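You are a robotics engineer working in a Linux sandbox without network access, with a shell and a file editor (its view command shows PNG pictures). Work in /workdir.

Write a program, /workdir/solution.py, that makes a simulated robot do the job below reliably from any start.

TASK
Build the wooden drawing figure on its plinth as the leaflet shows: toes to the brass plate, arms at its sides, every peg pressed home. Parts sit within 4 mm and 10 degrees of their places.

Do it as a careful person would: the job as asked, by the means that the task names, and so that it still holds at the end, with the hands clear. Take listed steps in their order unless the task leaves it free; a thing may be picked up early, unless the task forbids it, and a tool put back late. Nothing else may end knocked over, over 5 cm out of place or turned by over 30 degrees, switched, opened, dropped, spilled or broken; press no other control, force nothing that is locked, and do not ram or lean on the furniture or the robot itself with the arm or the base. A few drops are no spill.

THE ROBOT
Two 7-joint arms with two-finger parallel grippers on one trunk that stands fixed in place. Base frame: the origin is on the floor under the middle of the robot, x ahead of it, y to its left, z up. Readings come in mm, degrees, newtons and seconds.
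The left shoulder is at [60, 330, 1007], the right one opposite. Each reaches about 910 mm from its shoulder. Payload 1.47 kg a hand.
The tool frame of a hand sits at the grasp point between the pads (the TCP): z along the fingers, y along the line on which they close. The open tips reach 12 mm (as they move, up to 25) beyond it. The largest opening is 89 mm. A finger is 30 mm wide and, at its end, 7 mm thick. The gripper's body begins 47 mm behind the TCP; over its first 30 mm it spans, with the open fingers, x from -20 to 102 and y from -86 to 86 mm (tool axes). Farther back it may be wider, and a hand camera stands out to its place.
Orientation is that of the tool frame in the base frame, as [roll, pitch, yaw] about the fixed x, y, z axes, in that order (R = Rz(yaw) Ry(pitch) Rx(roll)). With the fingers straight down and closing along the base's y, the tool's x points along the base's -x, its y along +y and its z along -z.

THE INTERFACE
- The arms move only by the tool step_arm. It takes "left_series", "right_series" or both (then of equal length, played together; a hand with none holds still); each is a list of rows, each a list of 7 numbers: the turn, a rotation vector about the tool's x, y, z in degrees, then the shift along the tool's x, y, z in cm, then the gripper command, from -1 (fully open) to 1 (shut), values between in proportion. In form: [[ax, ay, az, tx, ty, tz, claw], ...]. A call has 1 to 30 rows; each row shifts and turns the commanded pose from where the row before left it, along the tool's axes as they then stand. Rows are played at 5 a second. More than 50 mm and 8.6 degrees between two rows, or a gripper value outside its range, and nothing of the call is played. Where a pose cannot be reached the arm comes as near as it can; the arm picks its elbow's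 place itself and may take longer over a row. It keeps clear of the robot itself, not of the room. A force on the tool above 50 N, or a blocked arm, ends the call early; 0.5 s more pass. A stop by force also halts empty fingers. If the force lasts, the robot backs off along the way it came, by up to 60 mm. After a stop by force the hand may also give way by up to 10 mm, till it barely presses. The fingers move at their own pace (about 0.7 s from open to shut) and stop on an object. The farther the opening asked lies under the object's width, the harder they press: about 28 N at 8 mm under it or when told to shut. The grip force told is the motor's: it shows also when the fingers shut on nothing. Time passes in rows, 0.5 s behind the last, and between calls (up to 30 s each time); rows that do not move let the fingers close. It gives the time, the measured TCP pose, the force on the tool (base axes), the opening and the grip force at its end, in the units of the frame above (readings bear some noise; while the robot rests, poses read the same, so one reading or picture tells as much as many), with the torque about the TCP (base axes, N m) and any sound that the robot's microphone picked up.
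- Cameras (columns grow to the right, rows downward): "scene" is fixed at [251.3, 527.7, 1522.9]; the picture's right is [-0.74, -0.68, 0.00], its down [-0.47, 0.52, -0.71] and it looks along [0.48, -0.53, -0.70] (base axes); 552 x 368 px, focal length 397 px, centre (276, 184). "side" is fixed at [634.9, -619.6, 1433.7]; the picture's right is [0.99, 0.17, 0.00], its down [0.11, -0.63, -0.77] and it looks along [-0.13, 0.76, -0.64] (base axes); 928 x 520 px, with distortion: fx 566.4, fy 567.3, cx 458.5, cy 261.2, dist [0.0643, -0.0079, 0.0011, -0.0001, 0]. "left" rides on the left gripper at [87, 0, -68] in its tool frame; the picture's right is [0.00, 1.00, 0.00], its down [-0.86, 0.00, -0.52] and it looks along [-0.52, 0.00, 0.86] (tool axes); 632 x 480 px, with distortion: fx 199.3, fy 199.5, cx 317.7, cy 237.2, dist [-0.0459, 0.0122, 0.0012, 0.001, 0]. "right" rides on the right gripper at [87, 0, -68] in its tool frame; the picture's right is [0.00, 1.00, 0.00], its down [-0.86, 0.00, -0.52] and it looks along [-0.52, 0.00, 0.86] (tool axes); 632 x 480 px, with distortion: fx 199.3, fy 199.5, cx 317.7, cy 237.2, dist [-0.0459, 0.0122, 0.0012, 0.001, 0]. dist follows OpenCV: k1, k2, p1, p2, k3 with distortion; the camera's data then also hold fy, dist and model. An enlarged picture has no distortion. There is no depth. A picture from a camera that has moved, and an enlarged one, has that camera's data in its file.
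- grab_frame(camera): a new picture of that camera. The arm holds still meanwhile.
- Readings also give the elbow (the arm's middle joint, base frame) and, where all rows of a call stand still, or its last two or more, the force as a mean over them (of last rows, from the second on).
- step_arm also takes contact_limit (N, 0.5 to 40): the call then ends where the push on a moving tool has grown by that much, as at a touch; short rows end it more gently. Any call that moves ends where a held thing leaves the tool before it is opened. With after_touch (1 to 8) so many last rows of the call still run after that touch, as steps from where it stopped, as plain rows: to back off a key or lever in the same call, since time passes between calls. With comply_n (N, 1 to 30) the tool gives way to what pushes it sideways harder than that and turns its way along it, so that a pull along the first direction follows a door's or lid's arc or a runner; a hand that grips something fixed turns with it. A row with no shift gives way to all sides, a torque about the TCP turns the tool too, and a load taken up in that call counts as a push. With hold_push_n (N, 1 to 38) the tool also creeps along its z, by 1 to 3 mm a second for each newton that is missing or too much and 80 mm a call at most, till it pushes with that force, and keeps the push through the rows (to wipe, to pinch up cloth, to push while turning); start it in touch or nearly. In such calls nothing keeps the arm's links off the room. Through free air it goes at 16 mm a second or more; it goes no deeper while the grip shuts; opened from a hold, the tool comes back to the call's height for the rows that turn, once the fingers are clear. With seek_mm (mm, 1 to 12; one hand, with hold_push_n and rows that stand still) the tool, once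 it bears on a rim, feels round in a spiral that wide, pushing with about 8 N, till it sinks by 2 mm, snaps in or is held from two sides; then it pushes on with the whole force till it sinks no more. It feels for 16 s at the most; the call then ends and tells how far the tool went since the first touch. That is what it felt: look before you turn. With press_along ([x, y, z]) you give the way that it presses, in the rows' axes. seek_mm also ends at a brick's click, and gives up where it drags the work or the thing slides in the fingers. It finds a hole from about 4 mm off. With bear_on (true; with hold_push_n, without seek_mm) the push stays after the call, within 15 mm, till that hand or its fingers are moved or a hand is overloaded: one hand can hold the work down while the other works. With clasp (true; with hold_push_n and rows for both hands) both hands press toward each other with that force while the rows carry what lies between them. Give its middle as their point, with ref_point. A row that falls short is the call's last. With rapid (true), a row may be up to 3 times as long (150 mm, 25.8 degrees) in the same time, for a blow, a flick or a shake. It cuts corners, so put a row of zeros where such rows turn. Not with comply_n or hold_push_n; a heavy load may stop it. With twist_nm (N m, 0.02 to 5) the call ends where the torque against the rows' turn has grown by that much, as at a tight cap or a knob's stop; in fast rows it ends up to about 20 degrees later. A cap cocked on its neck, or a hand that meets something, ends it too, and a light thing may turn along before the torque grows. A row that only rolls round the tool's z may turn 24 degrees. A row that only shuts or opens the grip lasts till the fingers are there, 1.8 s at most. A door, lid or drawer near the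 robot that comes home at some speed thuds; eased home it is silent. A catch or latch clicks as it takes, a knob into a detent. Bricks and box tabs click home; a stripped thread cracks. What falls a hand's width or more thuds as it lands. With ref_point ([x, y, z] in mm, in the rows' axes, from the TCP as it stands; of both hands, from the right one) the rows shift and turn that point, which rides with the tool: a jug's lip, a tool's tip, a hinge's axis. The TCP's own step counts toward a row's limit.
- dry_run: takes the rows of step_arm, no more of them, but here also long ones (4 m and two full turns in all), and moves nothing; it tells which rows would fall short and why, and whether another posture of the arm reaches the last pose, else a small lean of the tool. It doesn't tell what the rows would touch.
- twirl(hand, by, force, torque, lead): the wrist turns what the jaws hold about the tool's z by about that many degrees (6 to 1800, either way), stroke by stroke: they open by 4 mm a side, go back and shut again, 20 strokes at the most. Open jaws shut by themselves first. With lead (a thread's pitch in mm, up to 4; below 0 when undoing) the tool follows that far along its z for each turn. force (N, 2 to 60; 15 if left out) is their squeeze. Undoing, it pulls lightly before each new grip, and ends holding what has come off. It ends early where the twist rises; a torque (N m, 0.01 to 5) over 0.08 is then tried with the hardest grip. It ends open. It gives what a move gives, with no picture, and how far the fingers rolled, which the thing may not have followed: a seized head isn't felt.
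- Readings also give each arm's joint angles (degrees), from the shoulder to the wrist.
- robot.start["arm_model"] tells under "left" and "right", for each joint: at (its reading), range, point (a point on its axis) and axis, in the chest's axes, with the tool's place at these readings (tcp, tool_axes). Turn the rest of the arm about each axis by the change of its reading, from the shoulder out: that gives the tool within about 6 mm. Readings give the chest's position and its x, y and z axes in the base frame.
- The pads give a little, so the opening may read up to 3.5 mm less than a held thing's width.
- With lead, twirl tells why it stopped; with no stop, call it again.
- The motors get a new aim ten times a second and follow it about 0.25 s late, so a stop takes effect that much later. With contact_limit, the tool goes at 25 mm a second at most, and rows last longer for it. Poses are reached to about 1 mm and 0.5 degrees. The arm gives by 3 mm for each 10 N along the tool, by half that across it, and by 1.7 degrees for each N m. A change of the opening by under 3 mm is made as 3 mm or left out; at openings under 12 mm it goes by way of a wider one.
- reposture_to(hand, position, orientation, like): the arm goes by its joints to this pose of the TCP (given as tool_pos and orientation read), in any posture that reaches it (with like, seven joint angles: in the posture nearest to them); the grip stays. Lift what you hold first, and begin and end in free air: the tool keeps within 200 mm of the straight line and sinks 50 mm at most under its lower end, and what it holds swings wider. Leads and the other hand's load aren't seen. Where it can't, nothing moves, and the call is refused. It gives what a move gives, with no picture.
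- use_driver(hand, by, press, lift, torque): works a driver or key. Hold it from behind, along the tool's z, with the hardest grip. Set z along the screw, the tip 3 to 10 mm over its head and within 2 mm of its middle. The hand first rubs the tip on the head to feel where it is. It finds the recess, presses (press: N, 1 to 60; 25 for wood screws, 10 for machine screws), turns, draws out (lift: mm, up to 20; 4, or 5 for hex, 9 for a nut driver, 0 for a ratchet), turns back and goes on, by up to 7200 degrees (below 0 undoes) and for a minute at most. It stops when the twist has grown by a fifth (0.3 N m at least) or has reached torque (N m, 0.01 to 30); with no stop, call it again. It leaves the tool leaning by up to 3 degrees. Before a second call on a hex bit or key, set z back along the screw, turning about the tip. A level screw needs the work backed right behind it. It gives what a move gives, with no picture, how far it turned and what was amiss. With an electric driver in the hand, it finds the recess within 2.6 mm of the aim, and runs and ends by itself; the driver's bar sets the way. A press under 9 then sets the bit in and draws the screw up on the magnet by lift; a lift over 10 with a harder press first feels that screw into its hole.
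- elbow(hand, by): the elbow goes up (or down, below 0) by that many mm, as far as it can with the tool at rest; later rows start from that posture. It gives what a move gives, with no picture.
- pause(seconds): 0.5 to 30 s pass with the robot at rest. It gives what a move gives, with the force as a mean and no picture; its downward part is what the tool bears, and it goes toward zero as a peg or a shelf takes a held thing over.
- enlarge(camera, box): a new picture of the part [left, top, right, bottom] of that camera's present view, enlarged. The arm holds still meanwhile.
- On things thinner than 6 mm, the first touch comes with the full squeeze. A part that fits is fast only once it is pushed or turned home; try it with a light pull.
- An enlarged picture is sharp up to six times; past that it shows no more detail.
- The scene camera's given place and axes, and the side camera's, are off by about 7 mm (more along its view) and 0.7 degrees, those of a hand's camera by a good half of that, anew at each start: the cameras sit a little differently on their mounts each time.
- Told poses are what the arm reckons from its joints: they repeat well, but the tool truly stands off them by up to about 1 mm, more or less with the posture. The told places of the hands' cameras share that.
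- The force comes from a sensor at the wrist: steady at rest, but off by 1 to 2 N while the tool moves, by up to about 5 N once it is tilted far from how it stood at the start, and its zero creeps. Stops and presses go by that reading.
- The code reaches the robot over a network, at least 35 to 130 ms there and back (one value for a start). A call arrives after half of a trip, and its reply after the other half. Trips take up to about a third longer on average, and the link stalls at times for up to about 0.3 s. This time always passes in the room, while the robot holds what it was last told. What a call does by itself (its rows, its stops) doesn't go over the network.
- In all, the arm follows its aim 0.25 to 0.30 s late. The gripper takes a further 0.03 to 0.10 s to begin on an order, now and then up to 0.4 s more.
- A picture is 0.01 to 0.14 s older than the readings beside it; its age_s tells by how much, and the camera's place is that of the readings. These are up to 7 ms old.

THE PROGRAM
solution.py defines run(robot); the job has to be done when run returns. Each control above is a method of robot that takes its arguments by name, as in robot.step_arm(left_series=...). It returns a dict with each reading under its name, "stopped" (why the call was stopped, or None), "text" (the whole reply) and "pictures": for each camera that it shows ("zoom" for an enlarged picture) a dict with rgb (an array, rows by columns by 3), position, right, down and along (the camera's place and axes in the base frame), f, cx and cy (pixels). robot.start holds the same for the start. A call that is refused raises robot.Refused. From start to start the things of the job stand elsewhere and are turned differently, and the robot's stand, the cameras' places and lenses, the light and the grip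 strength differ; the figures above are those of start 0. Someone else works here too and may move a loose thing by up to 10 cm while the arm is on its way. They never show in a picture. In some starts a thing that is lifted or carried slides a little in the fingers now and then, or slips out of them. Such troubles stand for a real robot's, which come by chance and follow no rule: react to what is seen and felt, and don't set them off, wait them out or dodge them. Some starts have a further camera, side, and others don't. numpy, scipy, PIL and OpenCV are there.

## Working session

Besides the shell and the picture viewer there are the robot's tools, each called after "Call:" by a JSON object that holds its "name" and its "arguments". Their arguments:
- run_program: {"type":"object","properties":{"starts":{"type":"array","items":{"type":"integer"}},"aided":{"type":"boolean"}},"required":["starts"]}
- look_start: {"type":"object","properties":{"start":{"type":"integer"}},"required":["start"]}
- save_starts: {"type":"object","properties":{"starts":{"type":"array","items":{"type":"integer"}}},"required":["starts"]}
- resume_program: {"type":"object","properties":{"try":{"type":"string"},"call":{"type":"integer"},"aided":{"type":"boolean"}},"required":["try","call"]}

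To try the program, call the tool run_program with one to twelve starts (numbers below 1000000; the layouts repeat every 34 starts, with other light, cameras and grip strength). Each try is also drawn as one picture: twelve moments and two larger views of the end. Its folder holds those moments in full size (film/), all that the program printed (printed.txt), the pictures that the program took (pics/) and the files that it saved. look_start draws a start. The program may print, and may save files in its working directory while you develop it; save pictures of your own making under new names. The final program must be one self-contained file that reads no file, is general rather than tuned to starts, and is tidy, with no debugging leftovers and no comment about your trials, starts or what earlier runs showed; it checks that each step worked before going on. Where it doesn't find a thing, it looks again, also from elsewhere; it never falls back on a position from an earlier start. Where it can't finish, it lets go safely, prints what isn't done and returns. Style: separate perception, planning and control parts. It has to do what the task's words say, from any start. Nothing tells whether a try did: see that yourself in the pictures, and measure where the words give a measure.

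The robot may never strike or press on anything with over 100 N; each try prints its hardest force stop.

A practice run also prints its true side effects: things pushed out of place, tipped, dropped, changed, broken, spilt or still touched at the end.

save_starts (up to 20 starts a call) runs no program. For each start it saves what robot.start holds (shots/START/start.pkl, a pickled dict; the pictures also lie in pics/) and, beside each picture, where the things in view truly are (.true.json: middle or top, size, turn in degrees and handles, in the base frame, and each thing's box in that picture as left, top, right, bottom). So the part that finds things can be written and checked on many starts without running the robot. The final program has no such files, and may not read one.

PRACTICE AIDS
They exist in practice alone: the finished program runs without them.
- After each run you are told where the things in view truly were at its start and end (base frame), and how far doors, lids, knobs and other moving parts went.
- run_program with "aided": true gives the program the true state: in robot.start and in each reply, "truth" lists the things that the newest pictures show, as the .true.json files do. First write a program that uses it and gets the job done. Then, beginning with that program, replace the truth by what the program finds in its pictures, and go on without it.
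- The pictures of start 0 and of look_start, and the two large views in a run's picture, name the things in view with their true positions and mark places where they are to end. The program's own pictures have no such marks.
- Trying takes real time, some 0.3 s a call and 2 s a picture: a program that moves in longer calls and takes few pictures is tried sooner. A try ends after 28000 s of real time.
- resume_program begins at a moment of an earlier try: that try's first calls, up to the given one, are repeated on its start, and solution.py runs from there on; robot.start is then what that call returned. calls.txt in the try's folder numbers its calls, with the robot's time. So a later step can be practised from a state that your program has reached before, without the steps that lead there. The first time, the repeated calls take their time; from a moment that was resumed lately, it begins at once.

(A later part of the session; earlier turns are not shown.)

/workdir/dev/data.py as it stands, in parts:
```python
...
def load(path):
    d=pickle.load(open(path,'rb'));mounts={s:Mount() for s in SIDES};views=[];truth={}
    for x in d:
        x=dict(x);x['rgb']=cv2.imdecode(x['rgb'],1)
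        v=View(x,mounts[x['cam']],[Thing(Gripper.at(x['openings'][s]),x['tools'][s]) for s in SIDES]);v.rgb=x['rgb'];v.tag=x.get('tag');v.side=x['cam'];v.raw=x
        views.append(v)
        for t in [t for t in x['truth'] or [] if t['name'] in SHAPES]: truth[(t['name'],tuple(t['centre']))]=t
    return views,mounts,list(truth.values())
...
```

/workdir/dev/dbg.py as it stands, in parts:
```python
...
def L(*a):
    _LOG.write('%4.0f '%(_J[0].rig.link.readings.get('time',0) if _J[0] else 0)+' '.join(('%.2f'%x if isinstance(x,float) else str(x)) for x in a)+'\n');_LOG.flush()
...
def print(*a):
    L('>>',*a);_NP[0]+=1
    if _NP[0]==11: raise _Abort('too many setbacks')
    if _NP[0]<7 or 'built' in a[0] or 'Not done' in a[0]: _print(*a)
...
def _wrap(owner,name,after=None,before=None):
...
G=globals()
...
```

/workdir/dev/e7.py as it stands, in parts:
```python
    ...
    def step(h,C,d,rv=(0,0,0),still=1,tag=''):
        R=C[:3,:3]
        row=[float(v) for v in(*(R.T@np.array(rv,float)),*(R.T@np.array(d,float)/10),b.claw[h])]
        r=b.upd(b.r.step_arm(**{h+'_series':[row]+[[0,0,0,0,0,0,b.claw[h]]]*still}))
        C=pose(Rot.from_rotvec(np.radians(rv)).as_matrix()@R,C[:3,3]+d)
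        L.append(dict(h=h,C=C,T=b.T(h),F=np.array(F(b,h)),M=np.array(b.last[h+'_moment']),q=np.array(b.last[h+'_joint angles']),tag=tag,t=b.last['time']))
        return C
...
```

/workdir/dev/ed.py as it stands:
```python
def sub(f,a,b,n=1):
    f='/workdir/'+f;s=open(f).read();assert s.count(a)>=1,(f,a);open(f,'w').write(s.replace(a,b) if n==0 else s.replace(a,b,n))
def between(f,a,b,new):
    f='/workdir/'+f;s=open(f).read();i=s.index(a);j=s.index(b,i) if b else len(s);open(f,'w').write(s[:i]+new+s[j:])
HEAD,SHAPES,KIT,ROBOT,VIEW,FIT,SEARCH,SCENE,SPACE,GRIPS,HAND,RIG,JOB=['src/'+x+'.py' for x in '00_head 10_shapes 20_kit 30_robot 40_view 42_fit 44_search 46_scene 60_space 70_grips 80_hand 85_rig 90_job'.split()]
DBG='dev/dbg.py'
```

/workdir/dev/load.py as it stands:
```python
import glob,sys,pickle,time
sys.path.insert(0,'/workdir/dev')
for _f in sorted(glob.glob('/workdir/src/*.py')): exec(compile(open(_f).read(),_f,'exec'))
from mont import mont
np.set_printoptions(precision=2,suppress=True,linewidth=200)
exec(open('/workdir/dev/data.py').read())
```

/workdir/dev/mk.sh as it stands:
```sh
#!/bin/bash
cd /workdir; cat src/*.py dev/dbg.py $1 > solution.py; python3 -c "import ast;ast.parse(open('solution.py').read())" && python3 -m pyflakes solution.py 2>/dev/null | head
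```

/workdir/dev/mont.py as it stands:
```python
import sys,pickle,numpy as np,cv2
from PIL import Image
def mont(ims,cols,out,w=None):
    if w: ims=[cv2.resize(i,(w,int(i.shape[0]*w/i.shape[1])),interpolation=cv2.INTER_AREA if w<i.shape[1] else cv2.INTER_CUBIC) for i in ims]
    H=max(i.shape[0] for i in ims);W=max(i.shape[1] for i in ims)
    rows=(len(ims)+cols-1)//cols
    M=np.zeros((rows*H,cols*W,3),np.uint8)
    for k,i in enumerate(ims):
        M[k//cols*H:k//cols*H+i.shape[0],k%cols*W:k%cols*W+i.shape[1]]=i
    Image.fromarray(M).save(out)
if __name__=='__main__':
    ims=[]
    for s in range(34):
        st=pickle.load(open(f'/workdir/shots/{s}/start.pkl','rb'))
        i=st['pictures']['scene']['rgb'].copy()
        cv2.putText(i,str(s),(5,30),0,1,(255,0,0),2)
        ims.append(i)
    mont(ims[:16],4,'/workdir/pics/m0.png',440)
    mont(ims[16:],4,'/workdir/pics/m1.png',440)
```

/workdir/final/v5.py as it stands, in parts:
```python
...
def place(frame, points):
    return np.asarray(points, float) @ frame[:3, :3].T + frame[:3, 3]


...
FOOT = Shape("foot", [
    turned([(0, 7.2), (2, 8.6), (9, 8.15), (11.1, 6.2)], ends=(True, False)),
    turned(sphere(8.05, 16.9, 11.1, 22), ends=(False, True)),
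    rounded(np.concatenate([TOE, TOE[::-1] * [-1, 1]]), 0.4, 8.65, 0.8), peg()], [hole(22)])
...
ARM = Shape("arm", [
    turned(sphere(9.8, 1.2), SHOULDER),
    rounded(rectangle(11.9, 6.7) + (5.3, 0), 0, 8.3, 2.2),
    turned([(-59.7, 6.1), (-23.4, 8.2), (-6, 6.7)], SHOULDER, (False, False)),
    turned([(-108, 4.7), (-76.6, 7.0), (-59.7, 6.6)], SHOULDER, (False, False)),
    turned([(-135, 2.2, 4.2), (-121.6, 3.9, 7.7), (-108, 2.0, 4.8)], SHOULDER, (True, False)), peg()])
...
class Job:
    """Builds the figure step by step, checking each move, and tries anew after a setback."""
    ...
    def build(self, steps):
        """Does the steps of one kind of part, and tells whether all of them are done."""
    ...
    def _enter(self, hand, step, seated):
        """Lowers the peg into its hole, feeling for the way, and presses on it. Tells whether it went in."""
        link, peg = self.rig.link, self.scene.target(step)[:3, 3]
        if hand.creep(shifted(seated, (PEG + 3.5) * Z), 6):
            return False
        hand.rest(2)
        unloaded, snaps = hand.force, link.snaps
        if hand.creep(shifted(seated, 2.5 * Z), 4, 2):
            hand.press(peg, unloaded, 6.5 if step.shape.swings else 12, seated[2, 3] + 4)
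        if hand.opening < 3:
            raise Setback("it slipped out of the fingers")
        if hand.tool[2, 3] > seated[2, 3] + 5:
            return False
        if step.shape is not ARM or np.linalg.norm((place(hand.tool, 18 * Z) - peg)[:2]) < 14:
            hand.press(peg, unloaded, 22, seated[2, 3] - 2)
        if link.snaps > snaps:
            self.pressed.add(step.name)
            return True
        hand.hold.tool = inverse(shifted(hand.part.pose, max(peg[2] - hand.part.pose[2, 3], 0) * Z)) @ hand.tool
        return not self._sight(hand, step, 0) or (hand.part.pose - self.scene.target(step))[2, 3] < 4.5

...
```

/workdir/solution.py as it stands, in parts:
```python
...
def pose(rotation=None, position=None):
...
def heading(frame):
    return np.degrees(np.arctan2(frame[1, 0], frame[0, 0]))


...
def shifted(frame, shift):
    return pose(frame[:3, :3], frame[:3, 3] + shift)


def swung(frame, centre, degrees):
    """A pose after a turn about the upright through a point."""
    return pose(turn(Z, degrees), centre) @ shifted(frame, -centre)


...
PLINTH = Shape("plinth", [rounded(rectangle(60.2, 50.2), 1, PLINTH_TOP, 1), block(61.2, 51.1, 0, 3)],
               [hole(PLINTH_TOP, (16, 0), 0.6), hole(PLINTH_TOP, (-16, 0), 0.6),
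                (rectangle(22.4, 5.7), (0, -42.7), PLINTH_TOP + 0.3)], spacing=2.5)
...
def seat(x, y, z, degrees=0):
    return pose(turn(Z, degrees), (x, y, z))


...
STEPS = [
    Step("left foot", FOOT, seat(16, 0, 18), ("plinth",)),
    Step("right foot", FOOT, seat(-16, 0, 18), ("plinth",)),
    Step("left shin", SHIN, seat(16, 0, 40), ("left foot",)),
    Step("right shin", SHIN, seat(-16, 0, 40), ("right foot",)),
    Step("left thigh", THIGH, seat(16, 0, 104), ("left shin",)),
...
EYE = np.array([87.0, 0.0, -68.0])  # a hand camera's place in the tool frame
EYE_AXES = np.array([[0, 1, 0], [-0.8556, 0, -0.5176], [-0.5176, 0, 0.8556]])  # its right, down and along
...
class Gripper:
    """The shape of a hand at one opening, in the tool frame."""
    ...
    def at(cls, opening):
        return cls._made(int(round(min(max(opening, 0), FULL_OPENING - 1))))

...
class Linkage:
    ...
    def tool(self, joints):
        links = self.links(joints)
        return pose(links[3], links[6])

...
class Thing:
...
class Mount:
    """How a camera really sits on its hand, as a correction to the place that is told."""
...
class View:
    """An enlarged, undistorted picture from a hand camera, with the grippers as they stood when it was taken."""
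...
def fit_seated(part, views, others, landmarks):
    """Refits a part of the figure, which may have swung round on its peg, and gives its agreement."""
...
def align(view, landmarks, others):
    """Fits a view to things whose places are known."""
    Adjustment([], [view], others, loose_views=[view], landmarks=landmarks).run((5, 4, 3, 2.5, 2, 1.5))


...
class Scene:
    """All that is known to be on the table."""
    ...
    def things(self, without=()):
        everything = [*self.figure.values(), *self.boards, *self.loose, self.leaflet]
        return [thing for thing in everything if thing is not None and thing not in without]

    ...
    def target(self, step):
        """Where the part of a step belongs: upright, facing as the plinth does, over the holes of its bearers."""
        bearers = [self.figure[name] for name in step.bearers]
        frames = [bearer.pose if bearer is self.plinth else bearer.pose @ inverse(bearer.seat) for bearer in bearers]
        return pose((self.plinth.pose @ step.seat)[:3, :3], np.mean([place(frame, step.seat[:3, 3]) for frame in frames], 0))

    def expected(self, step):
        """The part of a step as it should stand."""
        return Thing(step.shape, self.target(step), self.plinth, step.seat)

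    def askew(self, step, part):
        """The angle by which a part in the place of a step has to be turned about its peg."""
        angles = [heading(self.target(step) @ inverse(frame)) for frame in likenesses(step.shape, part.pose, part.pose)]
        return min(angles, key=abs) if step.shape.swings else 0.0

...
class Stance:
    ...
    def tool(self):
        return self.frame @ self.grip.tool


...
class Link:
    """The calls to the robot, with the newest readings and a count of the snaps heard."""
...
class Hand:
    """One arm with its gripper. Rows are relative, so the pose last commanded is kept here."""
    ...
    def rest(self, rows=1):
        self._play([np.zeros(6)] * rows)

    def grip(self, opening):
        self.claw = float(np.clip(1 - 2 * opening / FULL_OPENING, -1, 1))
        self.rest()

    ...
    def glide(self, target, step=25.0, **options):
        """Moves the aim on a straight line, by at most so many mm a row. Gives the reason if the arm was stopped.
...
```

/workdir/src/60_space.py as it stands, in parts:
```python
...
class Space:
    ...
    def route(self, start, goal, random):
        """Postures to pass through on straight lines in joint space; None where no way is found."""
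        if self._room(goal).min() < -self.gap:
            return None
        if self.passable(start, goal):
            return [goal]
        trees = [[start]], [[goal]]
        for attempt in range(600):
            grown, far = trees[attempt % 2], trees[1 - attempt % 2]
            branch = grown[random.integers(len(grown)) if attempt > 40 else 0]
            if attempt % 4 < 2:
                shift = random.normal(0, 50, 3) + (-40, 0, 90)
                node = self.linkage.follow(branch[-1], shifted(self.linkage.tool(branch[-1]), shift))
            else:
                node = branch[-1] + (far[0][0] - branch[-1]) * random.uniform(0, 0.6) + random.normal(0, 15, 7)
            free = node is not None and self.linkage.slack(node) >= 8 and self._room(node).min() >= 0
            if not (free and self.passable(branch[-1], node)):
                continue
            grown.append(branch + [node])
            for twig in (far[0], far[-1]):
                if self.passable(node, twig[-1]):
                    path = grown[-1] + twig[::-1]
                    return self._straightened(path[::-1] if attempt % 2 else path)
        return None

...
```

```bash
cd /workdir; cat src/*.py > solution.py; cut -c1-200 runs/060_start3033/log.txt | grep -v STATE | head -90
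```

```text
   2    truth [('wooden foot', np.int64(0), None), ('wooden foot', np.int64(0), None)]
 121   match foot 0.31 [573. 328. 752.] [564. 323. 762.] lean 13 [10, 11]
 121   match thigh 0.83 [573. 328. 752.] [573. 327. 752.] lean 85 [10, 11]
 143   match foot 0.72 [516. 125. 749.] [516. 124. 749.] lean 95 [12, 13]
 162   match foot 0.64 [488. 309. 764.] [487. 309. 764.] lean 0 [14, 15]
 162 surveyed cpu 19 missing [] plinth [610.3  44.7] -86.4 leaflet [785. 209.] -90
 162 PLAN foot lean 0 [487. 309. 764.] left direct cost 1.14 w 16.10 open 32.10 tilt 15 cpu 2
 170 recheck foot 0.64 [ 0.3 -1.5  0.2] [-0.8  0.2  0.2] v 16
 174 creep left [ 0.2 -0.1  0.2] F [0.2 0.  0.1] 
 175 shut left 17.30
 178 held foot 0.70 [ 0.1 -0.7  0. ] [-0.6  1.3 -0. ] v [17] cpu 0
 178 placing ('left', 1.4, array([ 0.3,  0. , -1. ]))
 185 creep left [-0.4 -0.1  0.1] F [ 0.3 -0.3  0.1] 
 207 held foot 0.62 [-1.6  0.2 -0.1] [-0.6 -1.   0.4] v [18, 19, 20] cpu 0
 207 figure [-1.4 -0.1 -0.3] 0.70 0.75 dev [-1.4 -0.1 -0.3] v [18, 19, 20] eyes [(-169, 44), (-81, 13), (142, 16)]
 209 creep left [-0.6  0.6 -0.1] F [0.3 0.1 0.1] 
 212 creep left [ 0.1 -0.2 -0.6] F [-0.3  0.1  0.3] 
 220    ! step_arm heard: snap 
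 222 press 19 3.5:1 3.4:2 3.1:5 2.8:9 2.7:13 2.7:16 0.5:16 -1.3:19* -1.2:1 lat 2.7 off [ 0.4 -0.4]
 224 seated foot 0.70 [ 0.1 -0.4  0.3] [0.4 0.3 0.2] v [21, 22]
 224 check left foot dz 0.3 yaw -0.2 v 22 0.56 cam [-1.9  1.1 -1.3]
 224 DONE left foot
 224 PLAN foot lean 95 [516. 124. 749.] left MOVE cost 1.99 w 42.30 open 58.30 tilt 0 cpu 2
 247 recheck foot 0.75 [ 0.2 -0.4 -0.1] [ 1.6 -1.8 -0.8] v 23
 251 creep left [ 0.8 -0.7 -0.7] F [-0.1 -0.4  0. ] 
 253 shut left 42.40
 256 LAY
 269 creep left [-1.1  0.6 -0.2] F [ 0.1 -0.5  0.7] 
 286   match foot 0.63 [528. 409. 749.] [531. 409. 749.] lean 94 [24, 25]
 286 PLAN foot lean 94 [531. 409. 749.] left HANDOVER cost 1.97 w 8.30 open 24.30 tilt 5 cpu 1
 297 recheck foot 0.67 [-0.8  0.7 -0.1] [-0.6 -1.8  0.8] v 26
 301 creep left [-0.4 -0.1  0.5] F [-0.2 -0.4  0.4] 
 302 shut left 8.30
 305 held foot 0.69 [ 0.4 -0.5  0.4] [-0.7 -1.2  0.9] v [27] cpu 0
 305 placing None
 305 HANDOVER [515.   7. 860.] w 16.10 gap 7.19
 326 held foot 0.71 [-0.2 -0.  -0.1] [0.9 1.3 0.7] v [28, 29] cpu 0
 328 held foot 0.69 [-0.2  0.   0.1] [ 0.2 -0.2  0.3] v [30, 31] cpu 0
 330 creep right [1.  0.2 0.3] F [0.1 0.1 0. ] 
 331 shut right 13.60
 334 held foot 0.82 [0.2 1.5 0.2] [0.4 0.2 0.1] v [32] cpu 0
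 334 handed right
 334 placing ('right', 1.9, array([ 0.3,  0. , -1. ]))
 353 creep right [-0.3 -0.2 -0.1] F [-0.2 -0.2  0.2] 
 369 held foot 0.63 [-0.3 -1.3 -0.6] [-0.5  0.3 -0.5] v [33, 34, 35] cpu 2
 369 figure [ 0.2 -0.  -0.2] 0.62 0.61 0.64 dev [-0.2 -0.1  0.1] v [33, 34, 35] eyes [(25, 60), (153, 10), (-146, 10)]
 373 creep right [ 0.5 -0.4  0.2] F [0.1 0.1 0.2] 
 376 creep right [-0.4  0.6 -0.2] F [-0.2  0.1  0.2] 
 381    ! step_arm heard: snap 
 383 press 18 3.8:2 3.5:6 3.4:11 3.3:14 2.2:18* 2.2:1 lat 0.9 off [ 0. -0.]
 385 seated foot 0.66 [-0.3  0.1  0.2] [-0.4  0.2 -0.3] v [36, 37]
 385 check right foot dz 0.2 yaw 0.3 v 37 0.80 cam [-0.2  0.2 -0.1]
 385 DONE right foot
 385 PLAN shin lean 0 [565. 271. 786.] left direct cost 0.08 w 19.60 open 35.60 tilt 15 cpu 8
 412 recheck shin 0.70 [ 0.5 -1.1  0.2] [-0.2 -0.1  0.3] v 38
 418 creep left [-0.4  0.2  0.5] F [-0.1 -0.1  0.1] 
 419 shut left 18.90
 422 held shin 0.82 [0.6 0.3 0.9] [-0.4  0.1  0. ] v [39] cpu 0
 422 placing ('left', 1.3, array([ 0.2, -0.2, -1. ]))
 431 creep left [ 0.2 -0.2  0.5] F [-0.2  0.1  0.3] 
 456 held shin 0.66 [-1.   0.5  0.9] [-0.5  0.  -0.1] v [40, 41, 42] cpu 0
 456 figure [1.1 0.5 0.2] 0.74 0.70 0.76 dev [-0.4  0.2  0.5] v [40, 41, 42] eyes [(-60, 61), (170, 30), (-117, 13)]
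 458 creep left [-0.4  0.  -0.6] F [0.  0.  0.2] 
 461 creep left [0.3 0.  0.5] F [ 0.  -0.2  0.2] 
 467    ! step_arm heard: snap 
 469 press 16 4.0:0 3.9:2 3.8:5 3.7:8 3.6:12 2.2:16* 2.2:3 lat 1.1 off [-0.1  0. ]
 471 seated shin 0.69 [ 0.1 -0.1  0.1] [-0.1 -0.   0. ] v [43, 44]
 471 check left shin dz 0.1 yaw 0.0 v 44 0.85 cam [-1.5 -0.  -1.6]
 471 DONE left shin
 471 PLAN shin lean 0 [620. 190. 785.] left direct cost 0.20 w 19.60 open 35.60 tilt 15 cpu 6
 487 recheck shin 0.75 [-1.5 -0.1 -0.1] [ 0.1 -0.3  0.4] v 45
 493 creep left [ 0.6  0.5 -0. ] F [-0.1  0.1  0.4] 
 495 shut left 18.90
 497 held shin 0.74 [ 0.3 -0.2  0.6] [-0.7  2.2  0.1] v [46] cpu 0
 497 placing ('left', 1.3, array([ 0.2, -0.3, -1. ]))
 505 creep left [ 0.  -0.3 -0.4] F [ 0.   0.1 -0.3] 
 518 held shin 0.62 [-1.2  0.3  0.1] [-1.2 -0.6  1. ] v [47, 48, 49] cpu 0
 518 figure [-1.2 -0.  -0.5] 0.71 0.85 0.79 dev [0.1 0.4 0.4] v [47, 48, 49] eyes [(114, 20), (-121, 1), (172, 13)]
 521 creep left [-0.  -0.7  0.8] F [ 0.3 -0.1 -0.1] 
 524 creep left [-0.3  0.  -1. ] F [0.3 0.2 0.7] 
 529    ! step_arm heard: snap 
 530 press 15 3.4:2 3.3:5 3.2:9 3.1:12 2.4:15* 2.4:1 lat 2.0 off [-0.4 -0.1]
 533 seated shin 0.77 [-0.2  0.   0.2] [ 0.2 -0.  -0. ] v [50, 51]
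 533 check right shin dz 0.2 yaw 0.0 v 51 0.80 cam [-1.1  1.2  0.1]
 533 DONE right shin
 533 real 322 cpu 56
```

```bash
cd /workdir; cat src/40_view.py | sed -n 1,104p; cat runs/059_start3033/pics/344_zoom.json; python3 - <<'E'
import json,numpy as np
for n in (321,324,330,344,373,407,357,371,374,390,406):
    j=json.load(open('/workdir/runs/059_start3033/pics/%03d_zoom.json'%n))
    r=np.array(j['right']);print(n,np.round(j['position'],1),'right',np.round(r,3),'az %.1f'%np.degrees(np.arctan2(r[1],r[0])),'along',np.round(j['along'],3))
E
```

```text
# ======================================================================================================================
# PERCEPTION
# ======================================================================================================================

@dataclass(eq=False)
class Thing:
    shape: Shape
    pose: np.ndarray
    base: object = None  # the thing that it is seated in
    seat: np.ndarray = None  # its pose there

    @property
    def middle(self):
        return place(self.pose, self.shape.middle)


@dataclass(eq=False)
class Mount:
    """How a camera really sits on its hand, as a correction to the place that is told."""
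    correction: np.ndarray = field(default_factory=lambda: np.eye(4))


class View:
    """An enlarged, undistorted picture from a hand camera, with the grippers as they stood when it was taken."""

    def __init__(self, picture, mount, grippers):
        self.told = pose(np.stack([picture[axis] for axis in ("right", "down", "along")], 1), picture["position"])
        self.mount, self.grippers = mount, grippers
        self.correction = np.eye(4)  # for the error of the arm in this posture
        self.f, self.centre = float(picture["f"]), np.array([picture["cx"], picture["cy"]], float) - 0.5
        self.size = np.array(picture["rgb"].shape[1::-1])
        self.colours = tones(picture["rgb"])
        self.tensor = edge_tensor(self.colours)
        self.grain = float(np.sqrt(np.median(self.tensor[::4, ::4, 0] + self.tensor[::4, ::4, 2])))

    @property
    def frame(self):
        return self.told @ self.mount.correction @ self.correction

    @property
    def eye(self):
        return self.frame[:3, 3]

    def project(self, points):
        local = place(inverse(self.frame), points)
        return self.centre + self.f * local[..., :2] / np.maximum(local[..., 2:], 1)

    def shows(self, points, border=4):
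        pixels = self.project(points)
        return ((pixels > border) & (pixels < self.size - 1 - border)).all(-1)

    def scale(self, point):
        """Pixels for each mm at a point."""
        return self.f / max(place(inverse(self.frame), point)[2], 1)


def tones(rgb):
    """Lightness and two kinds of hue, on a logarithmic scale, so that differences don't depend on the light."""
    red, green, blue = cv2.split(np.log(rgb.astype(np.float32) + 20))
    return cv2.merge([(red + green + blue) / 3, red - blue, 2 * green - red - blue])


def edge_tensor(colours, blur=0.9):
    """The products xx, xy and yy of the picture's slopes, summed over its channels."""
    smooth = cv2.GaussianBlur(colours, (0, 0), blur)
    dx, dy = (cv2.Sobel(smooth, cv2.CV_32F, *order, scale=1 / 8) for order in ((1, 0), (0, 1)))
    return cv2.merge([cv2.transform(a * b, np.float32([[1, 1, 0.3]])) for a, b in ((dx, dx), (dx, dy), (dy, dy))])


def edge_strength(tensor, nx, ny):
    """How clearly the picture shows an edge with a given normal."""
    xx, xy, yy = tensor[..., 0], tensor[..., 1], tensor[..., 2]
    across = np.maximum(xx * nx ** 2 + 2 * xy * nx * ny + yy * ny ** 2, 0)
    return np.maximum(np.sqrt(across) - np.sqrt(np.maximum(xx + yy - across, 0)), 0)


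def sample(image, pixels):
    return cv2.remap(image, pixels.astype(np.float32), None, cv2.INTER_LINEAR, borderMode=cv2.BORDER_REPLICATE)


def hidden(points, eye, things, margin):
    """Which points have one of the things between them and the eye."""
    result = np.zeros(len(points), bool)
    for thing in things:
        back = inverse(thing.pose)
        origins, local_eye = place(back, points), place(back, eye)
        rays = unit(local_eye - origins)
        if not passes_near(origins, rays, thing.shape, margin).any():
            continue
        for hull in thing.shape.hulls:
            near = np.nonzero(passes_near(origins, rays, hull, margin) & ~result)[0]
            if len(near):
                entry, leave = hull.span(origins[near], rays[near], margin)
                distance = np.linalg.norm(local_eye - origins[near], axis=1)
                result[near] = (entry < leave) & (leave > 1 + 3 * max(margin, 0)) & (leave < distance)
    return result


def passes_near(origins, rays, solid, margin):
    offsets = solid.middle - origins
    along = np.maximum(np.sum(offsets * rays, axis=1), 0)
    return np.sum(offsets ** 2, axis=1) - along ** 2 < (solid.radius + max(margin, 0)) ** 2
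{"position": [700.1, 69.7, 885.8], "right": [0.0827, -0.9965, 0.0147], "down": [-0.8503, -0.0629, 0.5225], "along": [-0.5198, -0.0557, -0.8525], "f": 850.7, "cx": 316.6, "cy": 114.0, "age_s": 0.077}321 [ 374.9 -108.4  913.1] right [-0.351  0.707  0.613] az 116.4 along [ 0.75   0.604 -0.267]
324 [380.7 -79.4 884.5] right [-0.347  0.707  0.616] az 116.1 along [ 0.789  0.576 -0.217]
330 [390.2 -64.6 871.3] right [-0.356  0.708  0.609] az 116.7 along [ 0.785  0.581 -0.216]
344 [700.1  69.7 885.8] right [ 0.083 -0.996  0.015] az -85.3 along [-0.52  -0.056 -0.852]
373 [696.9  81.  886. ] right [ 0.201 -0.98   0.018] az -78.4 along [-0.492 -0.116 -0.863]
407 [696.8  81.5 897. ] right [ 0.222 -0.975  0.004] az -77.2 along [-0.498 -0.117 -0.859]
357 [484.9 104.1 877.9] right [ 0.35  -0.659  0.666] az -62.0 along [ 0.503 -0.467 -0.727]
371 [ 391.1 -122.6  829.8] right [-0.46   0.263 -0.848] az 150.3 along [ 0.562  0.825 -0.049]
374 [ 391.1 -122.6  829.7] right [-0.46   0.263 -0.848] az 150.3 along [ 0.562  0.825 -0.049]
390 [500.6 246.8 814.2] right [0.522 0.092 0.848] az 10.0 along [ 0.25  -0.967 -0.049]
406 [500.6 246.6 814.2] right [0.522 0.092 0.848] az 10.0 along [ 0.25  -0.967 -0.049]
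```

```bash
cd /workdir; python3 - <<'E'
import cv2,numpy as np
ims=[]
for n in (324,325,330,344,373,407):
    im=cv2.imread('/workdir/runs/059_start3033/pics/%03d_zoom.png'%n);im=cv2.resize(im,(632,480));im=(255*(im/255.)**.7).astype('u1');cv2.putText(im,str(n),(5,22),0,.7,(0,255,255),2);ims.append(im)
cv2.imwrite('/tmp/o.png',np.vstack([np.hstack(ims[i:i+2]) for i in range(0,6,2)]))
E
```

```text
(no output)
```

View /tmp/o.png

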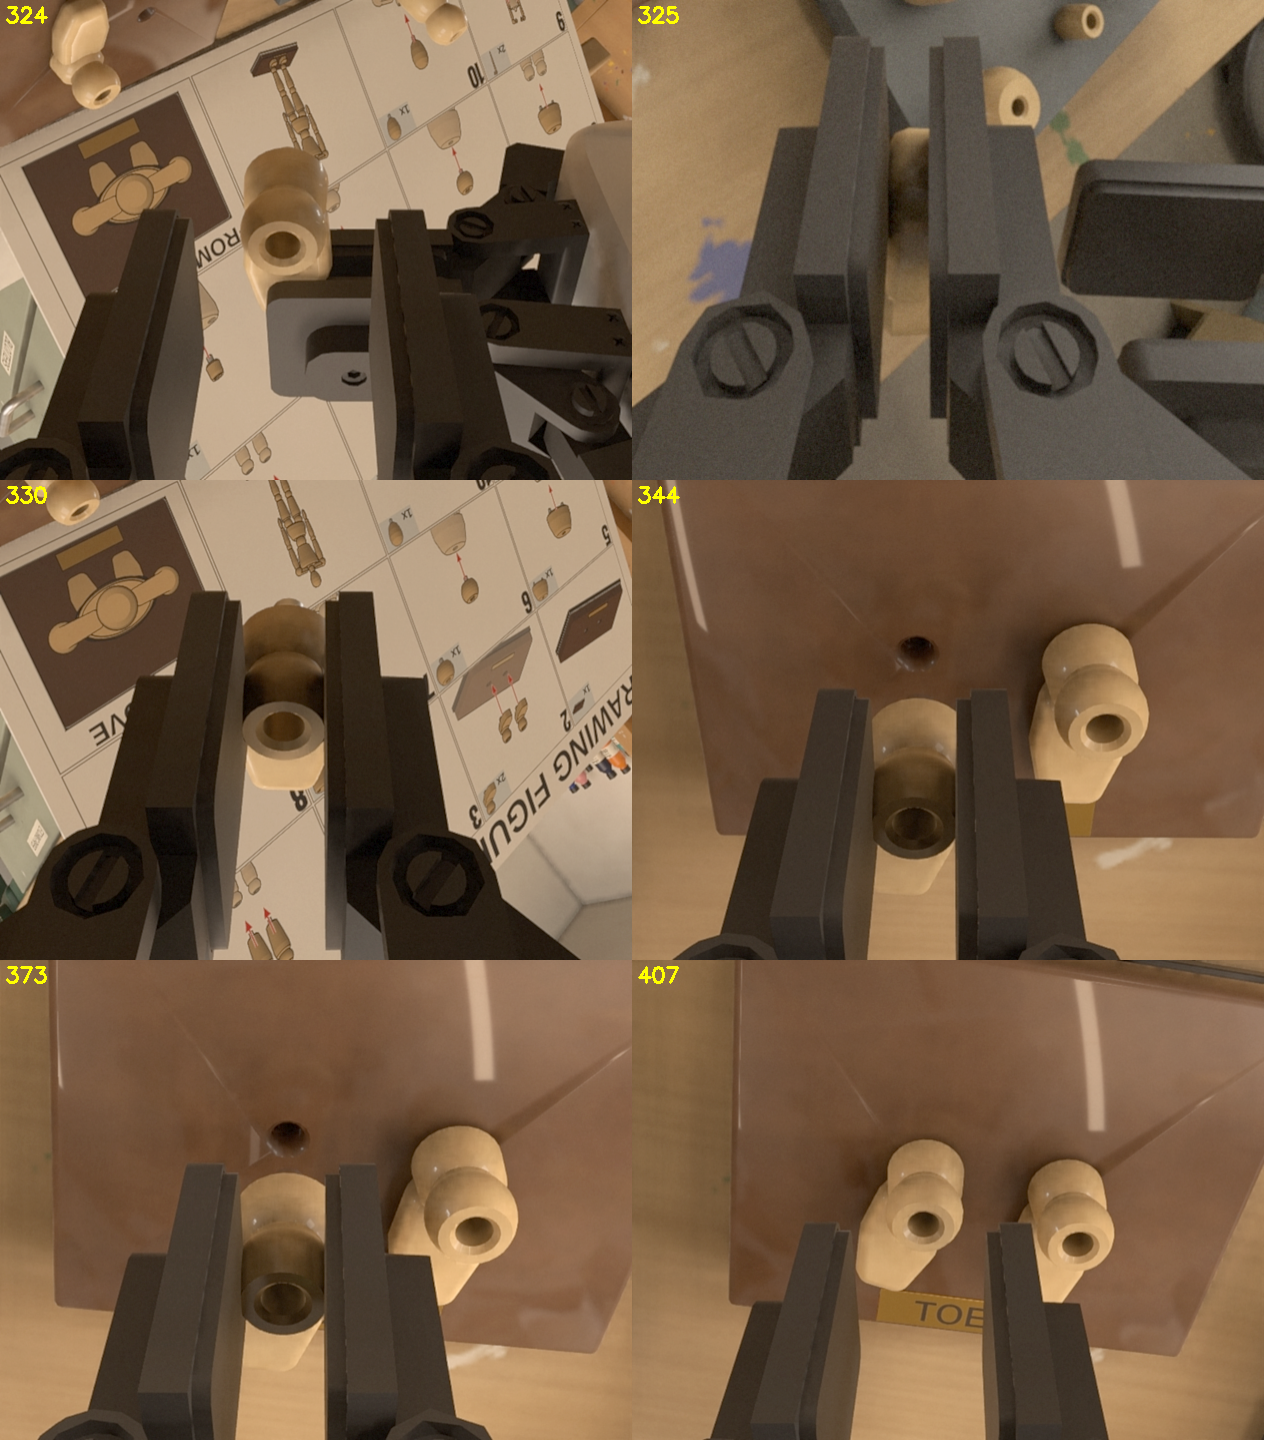

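```bash
cd /workdir; awk '$2>205 && $2<226' runs/060_start3033/calls.txt; grep -n "def twisting" -A32 src/70_grips.py; grep -n "def poking" -A28 src/70_grips.py; grep -n "def top_of" -A8 src/*.py; grep -n "swings" src/10_shapes.py; git -C /workdir log --oneline 2>/dev/null | head -3; ls /workdir; ls final
```

```text
162 205.8 s reposture_to
163 206.6 s step_arm
164 206.7 s enlarge
165 208.8 s step_arm
166 209.8 s step_arm
167 211.6 s step_arm
168 212.7 s step_arm
169 213.7 s step_arm
170 214.7 s step_arm
171 215.8 s step_arm
172 216.8 s step_arm
173 217.8 s step_arm
174 218.8 s step_arm
175 219.9 s step_arm
176 221.7 s step_arm
177 222.8 s step_arm
178 224.1 s step_arm
179 224.1 s enlarge
180 224.2 s enlarge
390:def twisting(scene, part):
391-    """The best stance to turn a part of the figure about its peg; a foot is taken by its toes."""
392-    families = [family for family in grips_of(part.shape) if part.shape is not FOOT or family[0].pinch[1] < -10]
393-    site = Site(part.shape, part.pose, scene.things([part]))
394-    return site.best(site.stances(families, Site.TAKING, leeway=0.5))
395-
396-
397-def poking(scene, part):
398-    """The best stance to press on the top of a part of the figure with the shut fingertips."""
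399-    site = Site(part.shape, part.pose, scene.things([part]))
400-    stances = site.stances(pokes(top_of(part.shape) + 1.5 * Z), {0: 0}, exact=True, leeway=1.0)
401-    return site.best(stances)
402-
403-
404-def corrected(tool, change):
405-    """A tool pose that follows a part's change of place and heading, but hardly one of height and none of tilt."""
406-    pinch = place(tool, 18 * Z)
407-    shift = np.clip(place(change, pinch) - pinch, (-10, -10, -0.7), (10, 10, 0.7))
408-    rotation = from_rotvec(to_rotvec(change[:3, :3]) * Z) @ tool[:3, :3]
409-    return pose(rotation, pinch + shift - 18 * rotation[:, 2])
410-
411-
412-def in_the_open(relief, point, margin=55):
413-    return relief.headroom(np.r_[point[:2], TABLE + 1], margin) > 0
414-
415-
416-def laying(scene, side, grip, shape, near, tilts):
417-    """A tool pose that lays a held part on a free spot, as flat as some tilts allow and with its top toward the robot."""
418-    relief, hold = Relief(scene.things()), inverse(grip.tool)
419-    part, hand = place(hold, shape.skin), Gripper.at(grip.width).points
420-
421-    def lowest(rotation):
422-        return min((part @ rotation[2]).min(), (hand @ rotation[2]).min() - 1.5)
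397:def poking(scene, part):
398-    """The best stance to press on the top of a part of the figure with the shut fingertips."""
399-    site = Site(part.shape, part.pose, scene.things([part]))
400-    stances = site.stances(pokes(top_of(part.shape) + 1.5 * Z), {0: 0}, exact=True, leeway=1.0)
401-    return site.best(stances)
402-
403-
404-def corrected(tool, change):
405-    """A tool pose that follows a part's change of place and heading, but hardly one of height and none of tilt."""
406-    pinch = place(tool, 18 * Z)
407-    shift = np.clip(place(change, pinch) - pinch, (-10, -10, -0.7), (10, 10, 0.7))
408-    rotation = from_rotvec(to_rotvec(change[:3, :3]) * Z) @ tool[:3, :3]
409-    return pose(rotation, pinch + shift - 18 * rotation[:, 2])
410-
411-
412-def in_the_open(relief, point, margin=55):
413-    return relief.headroom(np.r_[point[:2], TABLE + 1], margin) > 0
414-
415-
416-def laying(scene, side, grip, shape, near, tilts):
417-    """A tool pose that lays a held part on a free spot, as flat as some tilts allow and with its top toward the robot."""
418-    relief, hold = Relief(scene.things()), inverse(grip.tool)
419-    part, hand = place(hold, shape.skin), Gripper.at(grip.width).points
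420-
421-    def lowest(rotation):
422-        return min((part @ rotation[2]).min(), (hand @ rotation[2]).min() - 1.5)
423-
424-    def height(rotation):
425-        return place(hold, shape.middle) @ rotation[2] - lowest(rotation)
src/70_grips.py:84:def top_of(shape):
src/70_grips.py-85-    """The point of a part's top that lies over its peg."""
src/70_grips.py-86-    entries, exits = np.array([hull.span(np.zeros(3), Z) for hull in shape.hulls]).T
src/70_grips.py-87-    return exits[entries < exits].max() * Z
src/70_grips.py-88-
src/70_grips.py-89-
src/70_grips.py-90-def pokes(point):
src/70_grips.py-91-    """The ways to set the shut fingertips on a point from above, in families of one."""
src/70_grips.py-92-    corners = np.c_[rectangle(13.5, 7), np.full(4, fingertip(0))]
109:        self.swings = symmetry > 0 and len(self.pegs) < 2  # whether it can stand askew in its place
dev
final
pics
runs
shots
solution.py
src
start0
v1.py
v2.py
v3.py
v4.py
v5.py
```

```bash
cd /workdir; cat > /tmp/tw.py <<'E'
def run(robot):
    link=Link(robot);h=Hand(link,'left');h.claw=1.0
    peg=np.array([608.9,60.9,758.]) if h.tool[1,3]>45 else np.array([611.,29.,758.])
    print(h.tool[:3,3],h.opening,link.readings['left_moment'])
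    for k in range(6):
        s=h.glide(swung(h.aim,peg,1.5),2,twist_nm=0.3);h.rest(2)
        print(s,heading(h.tool),link.readings['left_moment'],h.force,h.opening,[l for l in link.readings['text'].splitlines() if l.startswith('heard')])
        if s: break
    h.grip(32);h.glide(shifted(h.aim,40*Z))
E
cat src/*.py /tmp/tw.py > solution.py
```

```text
(no output)
```

Call:
{"name": "resume_program", "arguments": {"try": "060_start3033", "call": 176, "aided": true}}

```text
start 3033: the program ran to its end; ended at 237 s after 14 calls; force stops 0; side effects: none; picture: runs/061_start3033/film.png
truly, at the start (base frame, mm): figure plinth middle [610.0, 45.0, 749.0], turned -86.0 degrees; wooden pelvis middle [539.0, -112.0, 770.0], turned -82.0 degrees; wooden arm middle [606.0, -113.0, 840.0], turned 98.0 degrees; wooden arm middle [614.0, -172.0, 840.0], turned -82.0 degrees; wooden foot middle [488.0, 309.0, 764.0], turned -18.0 degrees; wooden shin middle [565.0, 270.0, 785.0], turned -90.0 degrees; wooden thigh middle [620.0, 270.0, 786.0], turned -90.0 degrees; wooden foot middle [516.0, 124.0, 749.0], turned -139.0 degrees; wooden shin middle [620.0, 190.0, 785.0], turned -90.0 degrees; wooden thigh middle [573.0, 328.0, 752.0], turned -63.0 degrees; waist ball middle [480.0, -105.0, 763.0], turned -82.0 degrees; wooden chest piece middle [550.0, -196.0, 784.0], turned -82.0 degrees; wooden neck middle [487.0, -159.0, 760.0], turned -82.0 degrees; wooden head middle [494.0, -214.0, 771.0], turned -82.0 degrees; trunk board middle [544.0, -152.0, 821.0], turned -82.0 degrees; leg board middle [565.0, 230.0, 748.0], turned -90.0 degrees
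truly, at the end (base frame, mm): figure plinth middle [608.0, 44.0, 749.0], turned -83.0 degrees; wooden pelvis middle [539.0, -112.0, 770.0], turned -82.0 degrees; wooden arm middle [606.0, -113.0, 840.0], turned 98.0 degrees; wooden arm middle [614.0, -172.0, 840.0], turned -82.0 degrees; wooden foot middle [600.0, 27.0, 765.0], turned -83.0 degrees; wooden shin middle [565.0, 270.0, 785.0], turned -90.0 degrees; wooden thigh middle [620.0, 270.0, 786.0], turned -90.0 degrees; wooden foot middle [516.0, 124.0, 749.0], turned -139.0 degrees; wooden shin middle [620.0, 190.0, 785.0], turned -90.0 degrees; wooden thigh middle [573.0, 328.0, 752.0], turned -63.0 degrees; waist ball middle [480.0, -105.0, 763.0], turned -82.0 degrees; wooden chest piece middle [550.0, -196.0, 784.0], turned -82.0 degrees; wooden neck middle [487.0, -159.0, 760.0], turned -82.0 degrees; wooden head middle [494.0, -214.0, 771.0], turned -82.0 degrees; trunk board middle [544.0, -152.0, 821.0], turned -82.0 degrees; leg board middle [565.0, 230.0, 748.0], turned -90.0 degrees
[610.7  29.3 786.2] 17.3 [0.11, 0.06, 0.02]
None -174.999999999825 [0.09, 0.03, -0.13] [0.6 0.1 0.7] 17.3 []
None -173.49999999982649 [0.09, 0.06, -0.21] [0.8 0.5 0.6] 17.3 []
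None -171.8999999998281 [0.05, 0.03, -0.24] [0.8 1.  0.5] 17.6 []
None -170.29999999982968 [0.01, 0.05, -0.22] [-0.1  0.1  0.5] 17.6 []
None -168.59999999983137 [-0.02, 0.0, -0.28] [0.8 0.6 0.4] 17.6 []
None -167.09999999983287 [-0.03, 0.0, -0.32] [-0.1  0.9  0.4] 17.6 []
```

```bash
cd /workdir; cat src/*.py > solution.py; cat > dev/y1.py <<'E'
exec(open('/workdir/dev/load.py').read())
import json
def view(n,opening,run='059_start3033'):
    j=json.load(open('/workdir/runs/%s/pics/%03d_zoom.json'%(run,n)));j['rgb']=cv2.imread('/workdir/runs/%s/pics/%03d_zoom.png'%(run,n))[...,::-1].copy()
    R=np.stack([j[a] for a in('right','down','along')],1)@EYE_AXES
    tool=pose(R,np.array(j['position'])-R@EYE)
    return j,Thing(Gripper.at(opening),tool)
(a,ga),(b,gb)=view(406,40),view(407,30)
plinth=Thing(PLINTH,seat(610,45,740,-86.4))
views=[View(a,Mount(),[ga,gb]),View(b,Mount(),[ga,gb])]
sc=Scene(plinth,[],None)
for s in STEPS[:2]: sc.figure[s.name]=sc.expected(s)
for name in ('left foot','right foot'): print(name,sc.figure[name].pose[:3,3])
part=sc.figure['right foot'];rest=[t for t in sc.figure.values() if t is not part]
for v in views: align(v,rest,sc.things());print(v.correction[:3,3])
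print(fit_seated(part,views,sc.things(),rest),sc.askew(STEPS[1],part))
for v in views:
    part.pose=sc.target(STEPS[1]);print(fit_seated(part,[v],sc.things(),rest),sc.askew(STEPS[1],part))
E
python3 dev/y1.py
```

```text
left foot [611.    29.03 758.  ]
right foot [609.    60.97 758.  ]
[ 1.   -1.03 -0.79]
[1.85 0.9  1.35]
0.3350700301364221 17.366676089828342
0.2101020068532253 -2.6099060755520758
0.44455647791639463 17.83578907182287
```

```bash
cd /workdir; python3 - <<'E'
exec(open('/workdir/dev/ed.py').read())
sub(JOB,'''        """Lowers the peg into its hole, feeling for the way, and presses on it. Tells whether it went in."""
''','''        """Lowers the peg into its hole, feeling for the way, and presses on it. Tells whether it went in.

        A foot may turn in the fingers and an arm held beside its peg may cant, so these are only set in lightly."""
''')
sub(JOB,'''        if step.shape is not ARM or np.linalg.norm((place(hand.tool, 18 * Z) - peg)[:2]) < 14:
''','''        over_peg = np.linalg.norm((place(hand.tool, 18 * Z) - peg)[:2]) < 14
        if step.shape not in (FOOT, ARM) or step.shape is ARM and over_peg:
''')
E
cat > dev/feet.py <<'E'
def _only(J):
    J.build([s for s in STEPS if s.shape is FOOT])
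    L('END',*['%.1f'%J.scene.askew(s,J.scene.figure[s.name]) for s in STEPS[:2] if s.name in J.scene.figure])
Job.run=_only
_c2=Link.call;_last=[None]
def _call2(s,name,**k):
    r=_c2(s,name,**k)
    t=r.get('truth')
    if t and _J[0].scene:
        p=[a for a in t if 'plinth' in a['name']]
        x=[(a['yaw']-p[0]['yaw'],a['centre'][2]) for a in t if 'foot' in a['name'] and p and np.hypot(*np.subtract(a['centre'],p[0]['centre'])[:2])<30 and a['centre'][2]<772]
        if x and str(x)!=_last[0]: L('   truth',x);_last[0]=str(x)
    return r
Link.call=_call2
_wrap(Job,'straighten',None,lambda J,s:L('STRAIGHTEN'))
if G.get('INJECT'):
    _ERR={}
    _st=Job._seated_tool
    def _st2(J,h,step):
        e=_ERR.setdefault(step.name,np.random.default_rng(int(abs(J.scene.plinth.pose[0,3]*1000))+len(_ERR)).choice([-16,-12,-8,8,12,16]))
        return swung(_st(J,h,step),J.scene.target(step)[:3,3],e)
    Job._seated_tool=_st2
E
(echo "INJECT=1"; cat dev/feet.py) > /tmp/feet.py; dev/mk.sh /tmp/feet.py; python3 -c "
import json,glob
print(json.load(open(sorted(glob.glob('/workdir/shots/0/pics/*.true.json'))[0]))['things'][0])"
```

```text
{'name': 'figure plinth', 'centre': [665.0, 15.0, 749.0], 'size': [122.0, 102.0, 18.0], 'yaw': -86.0, 'tilt': 0, 'foot_top_z': [740.0, 758.0], 'box': [239, 260, 287, 292]}
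```

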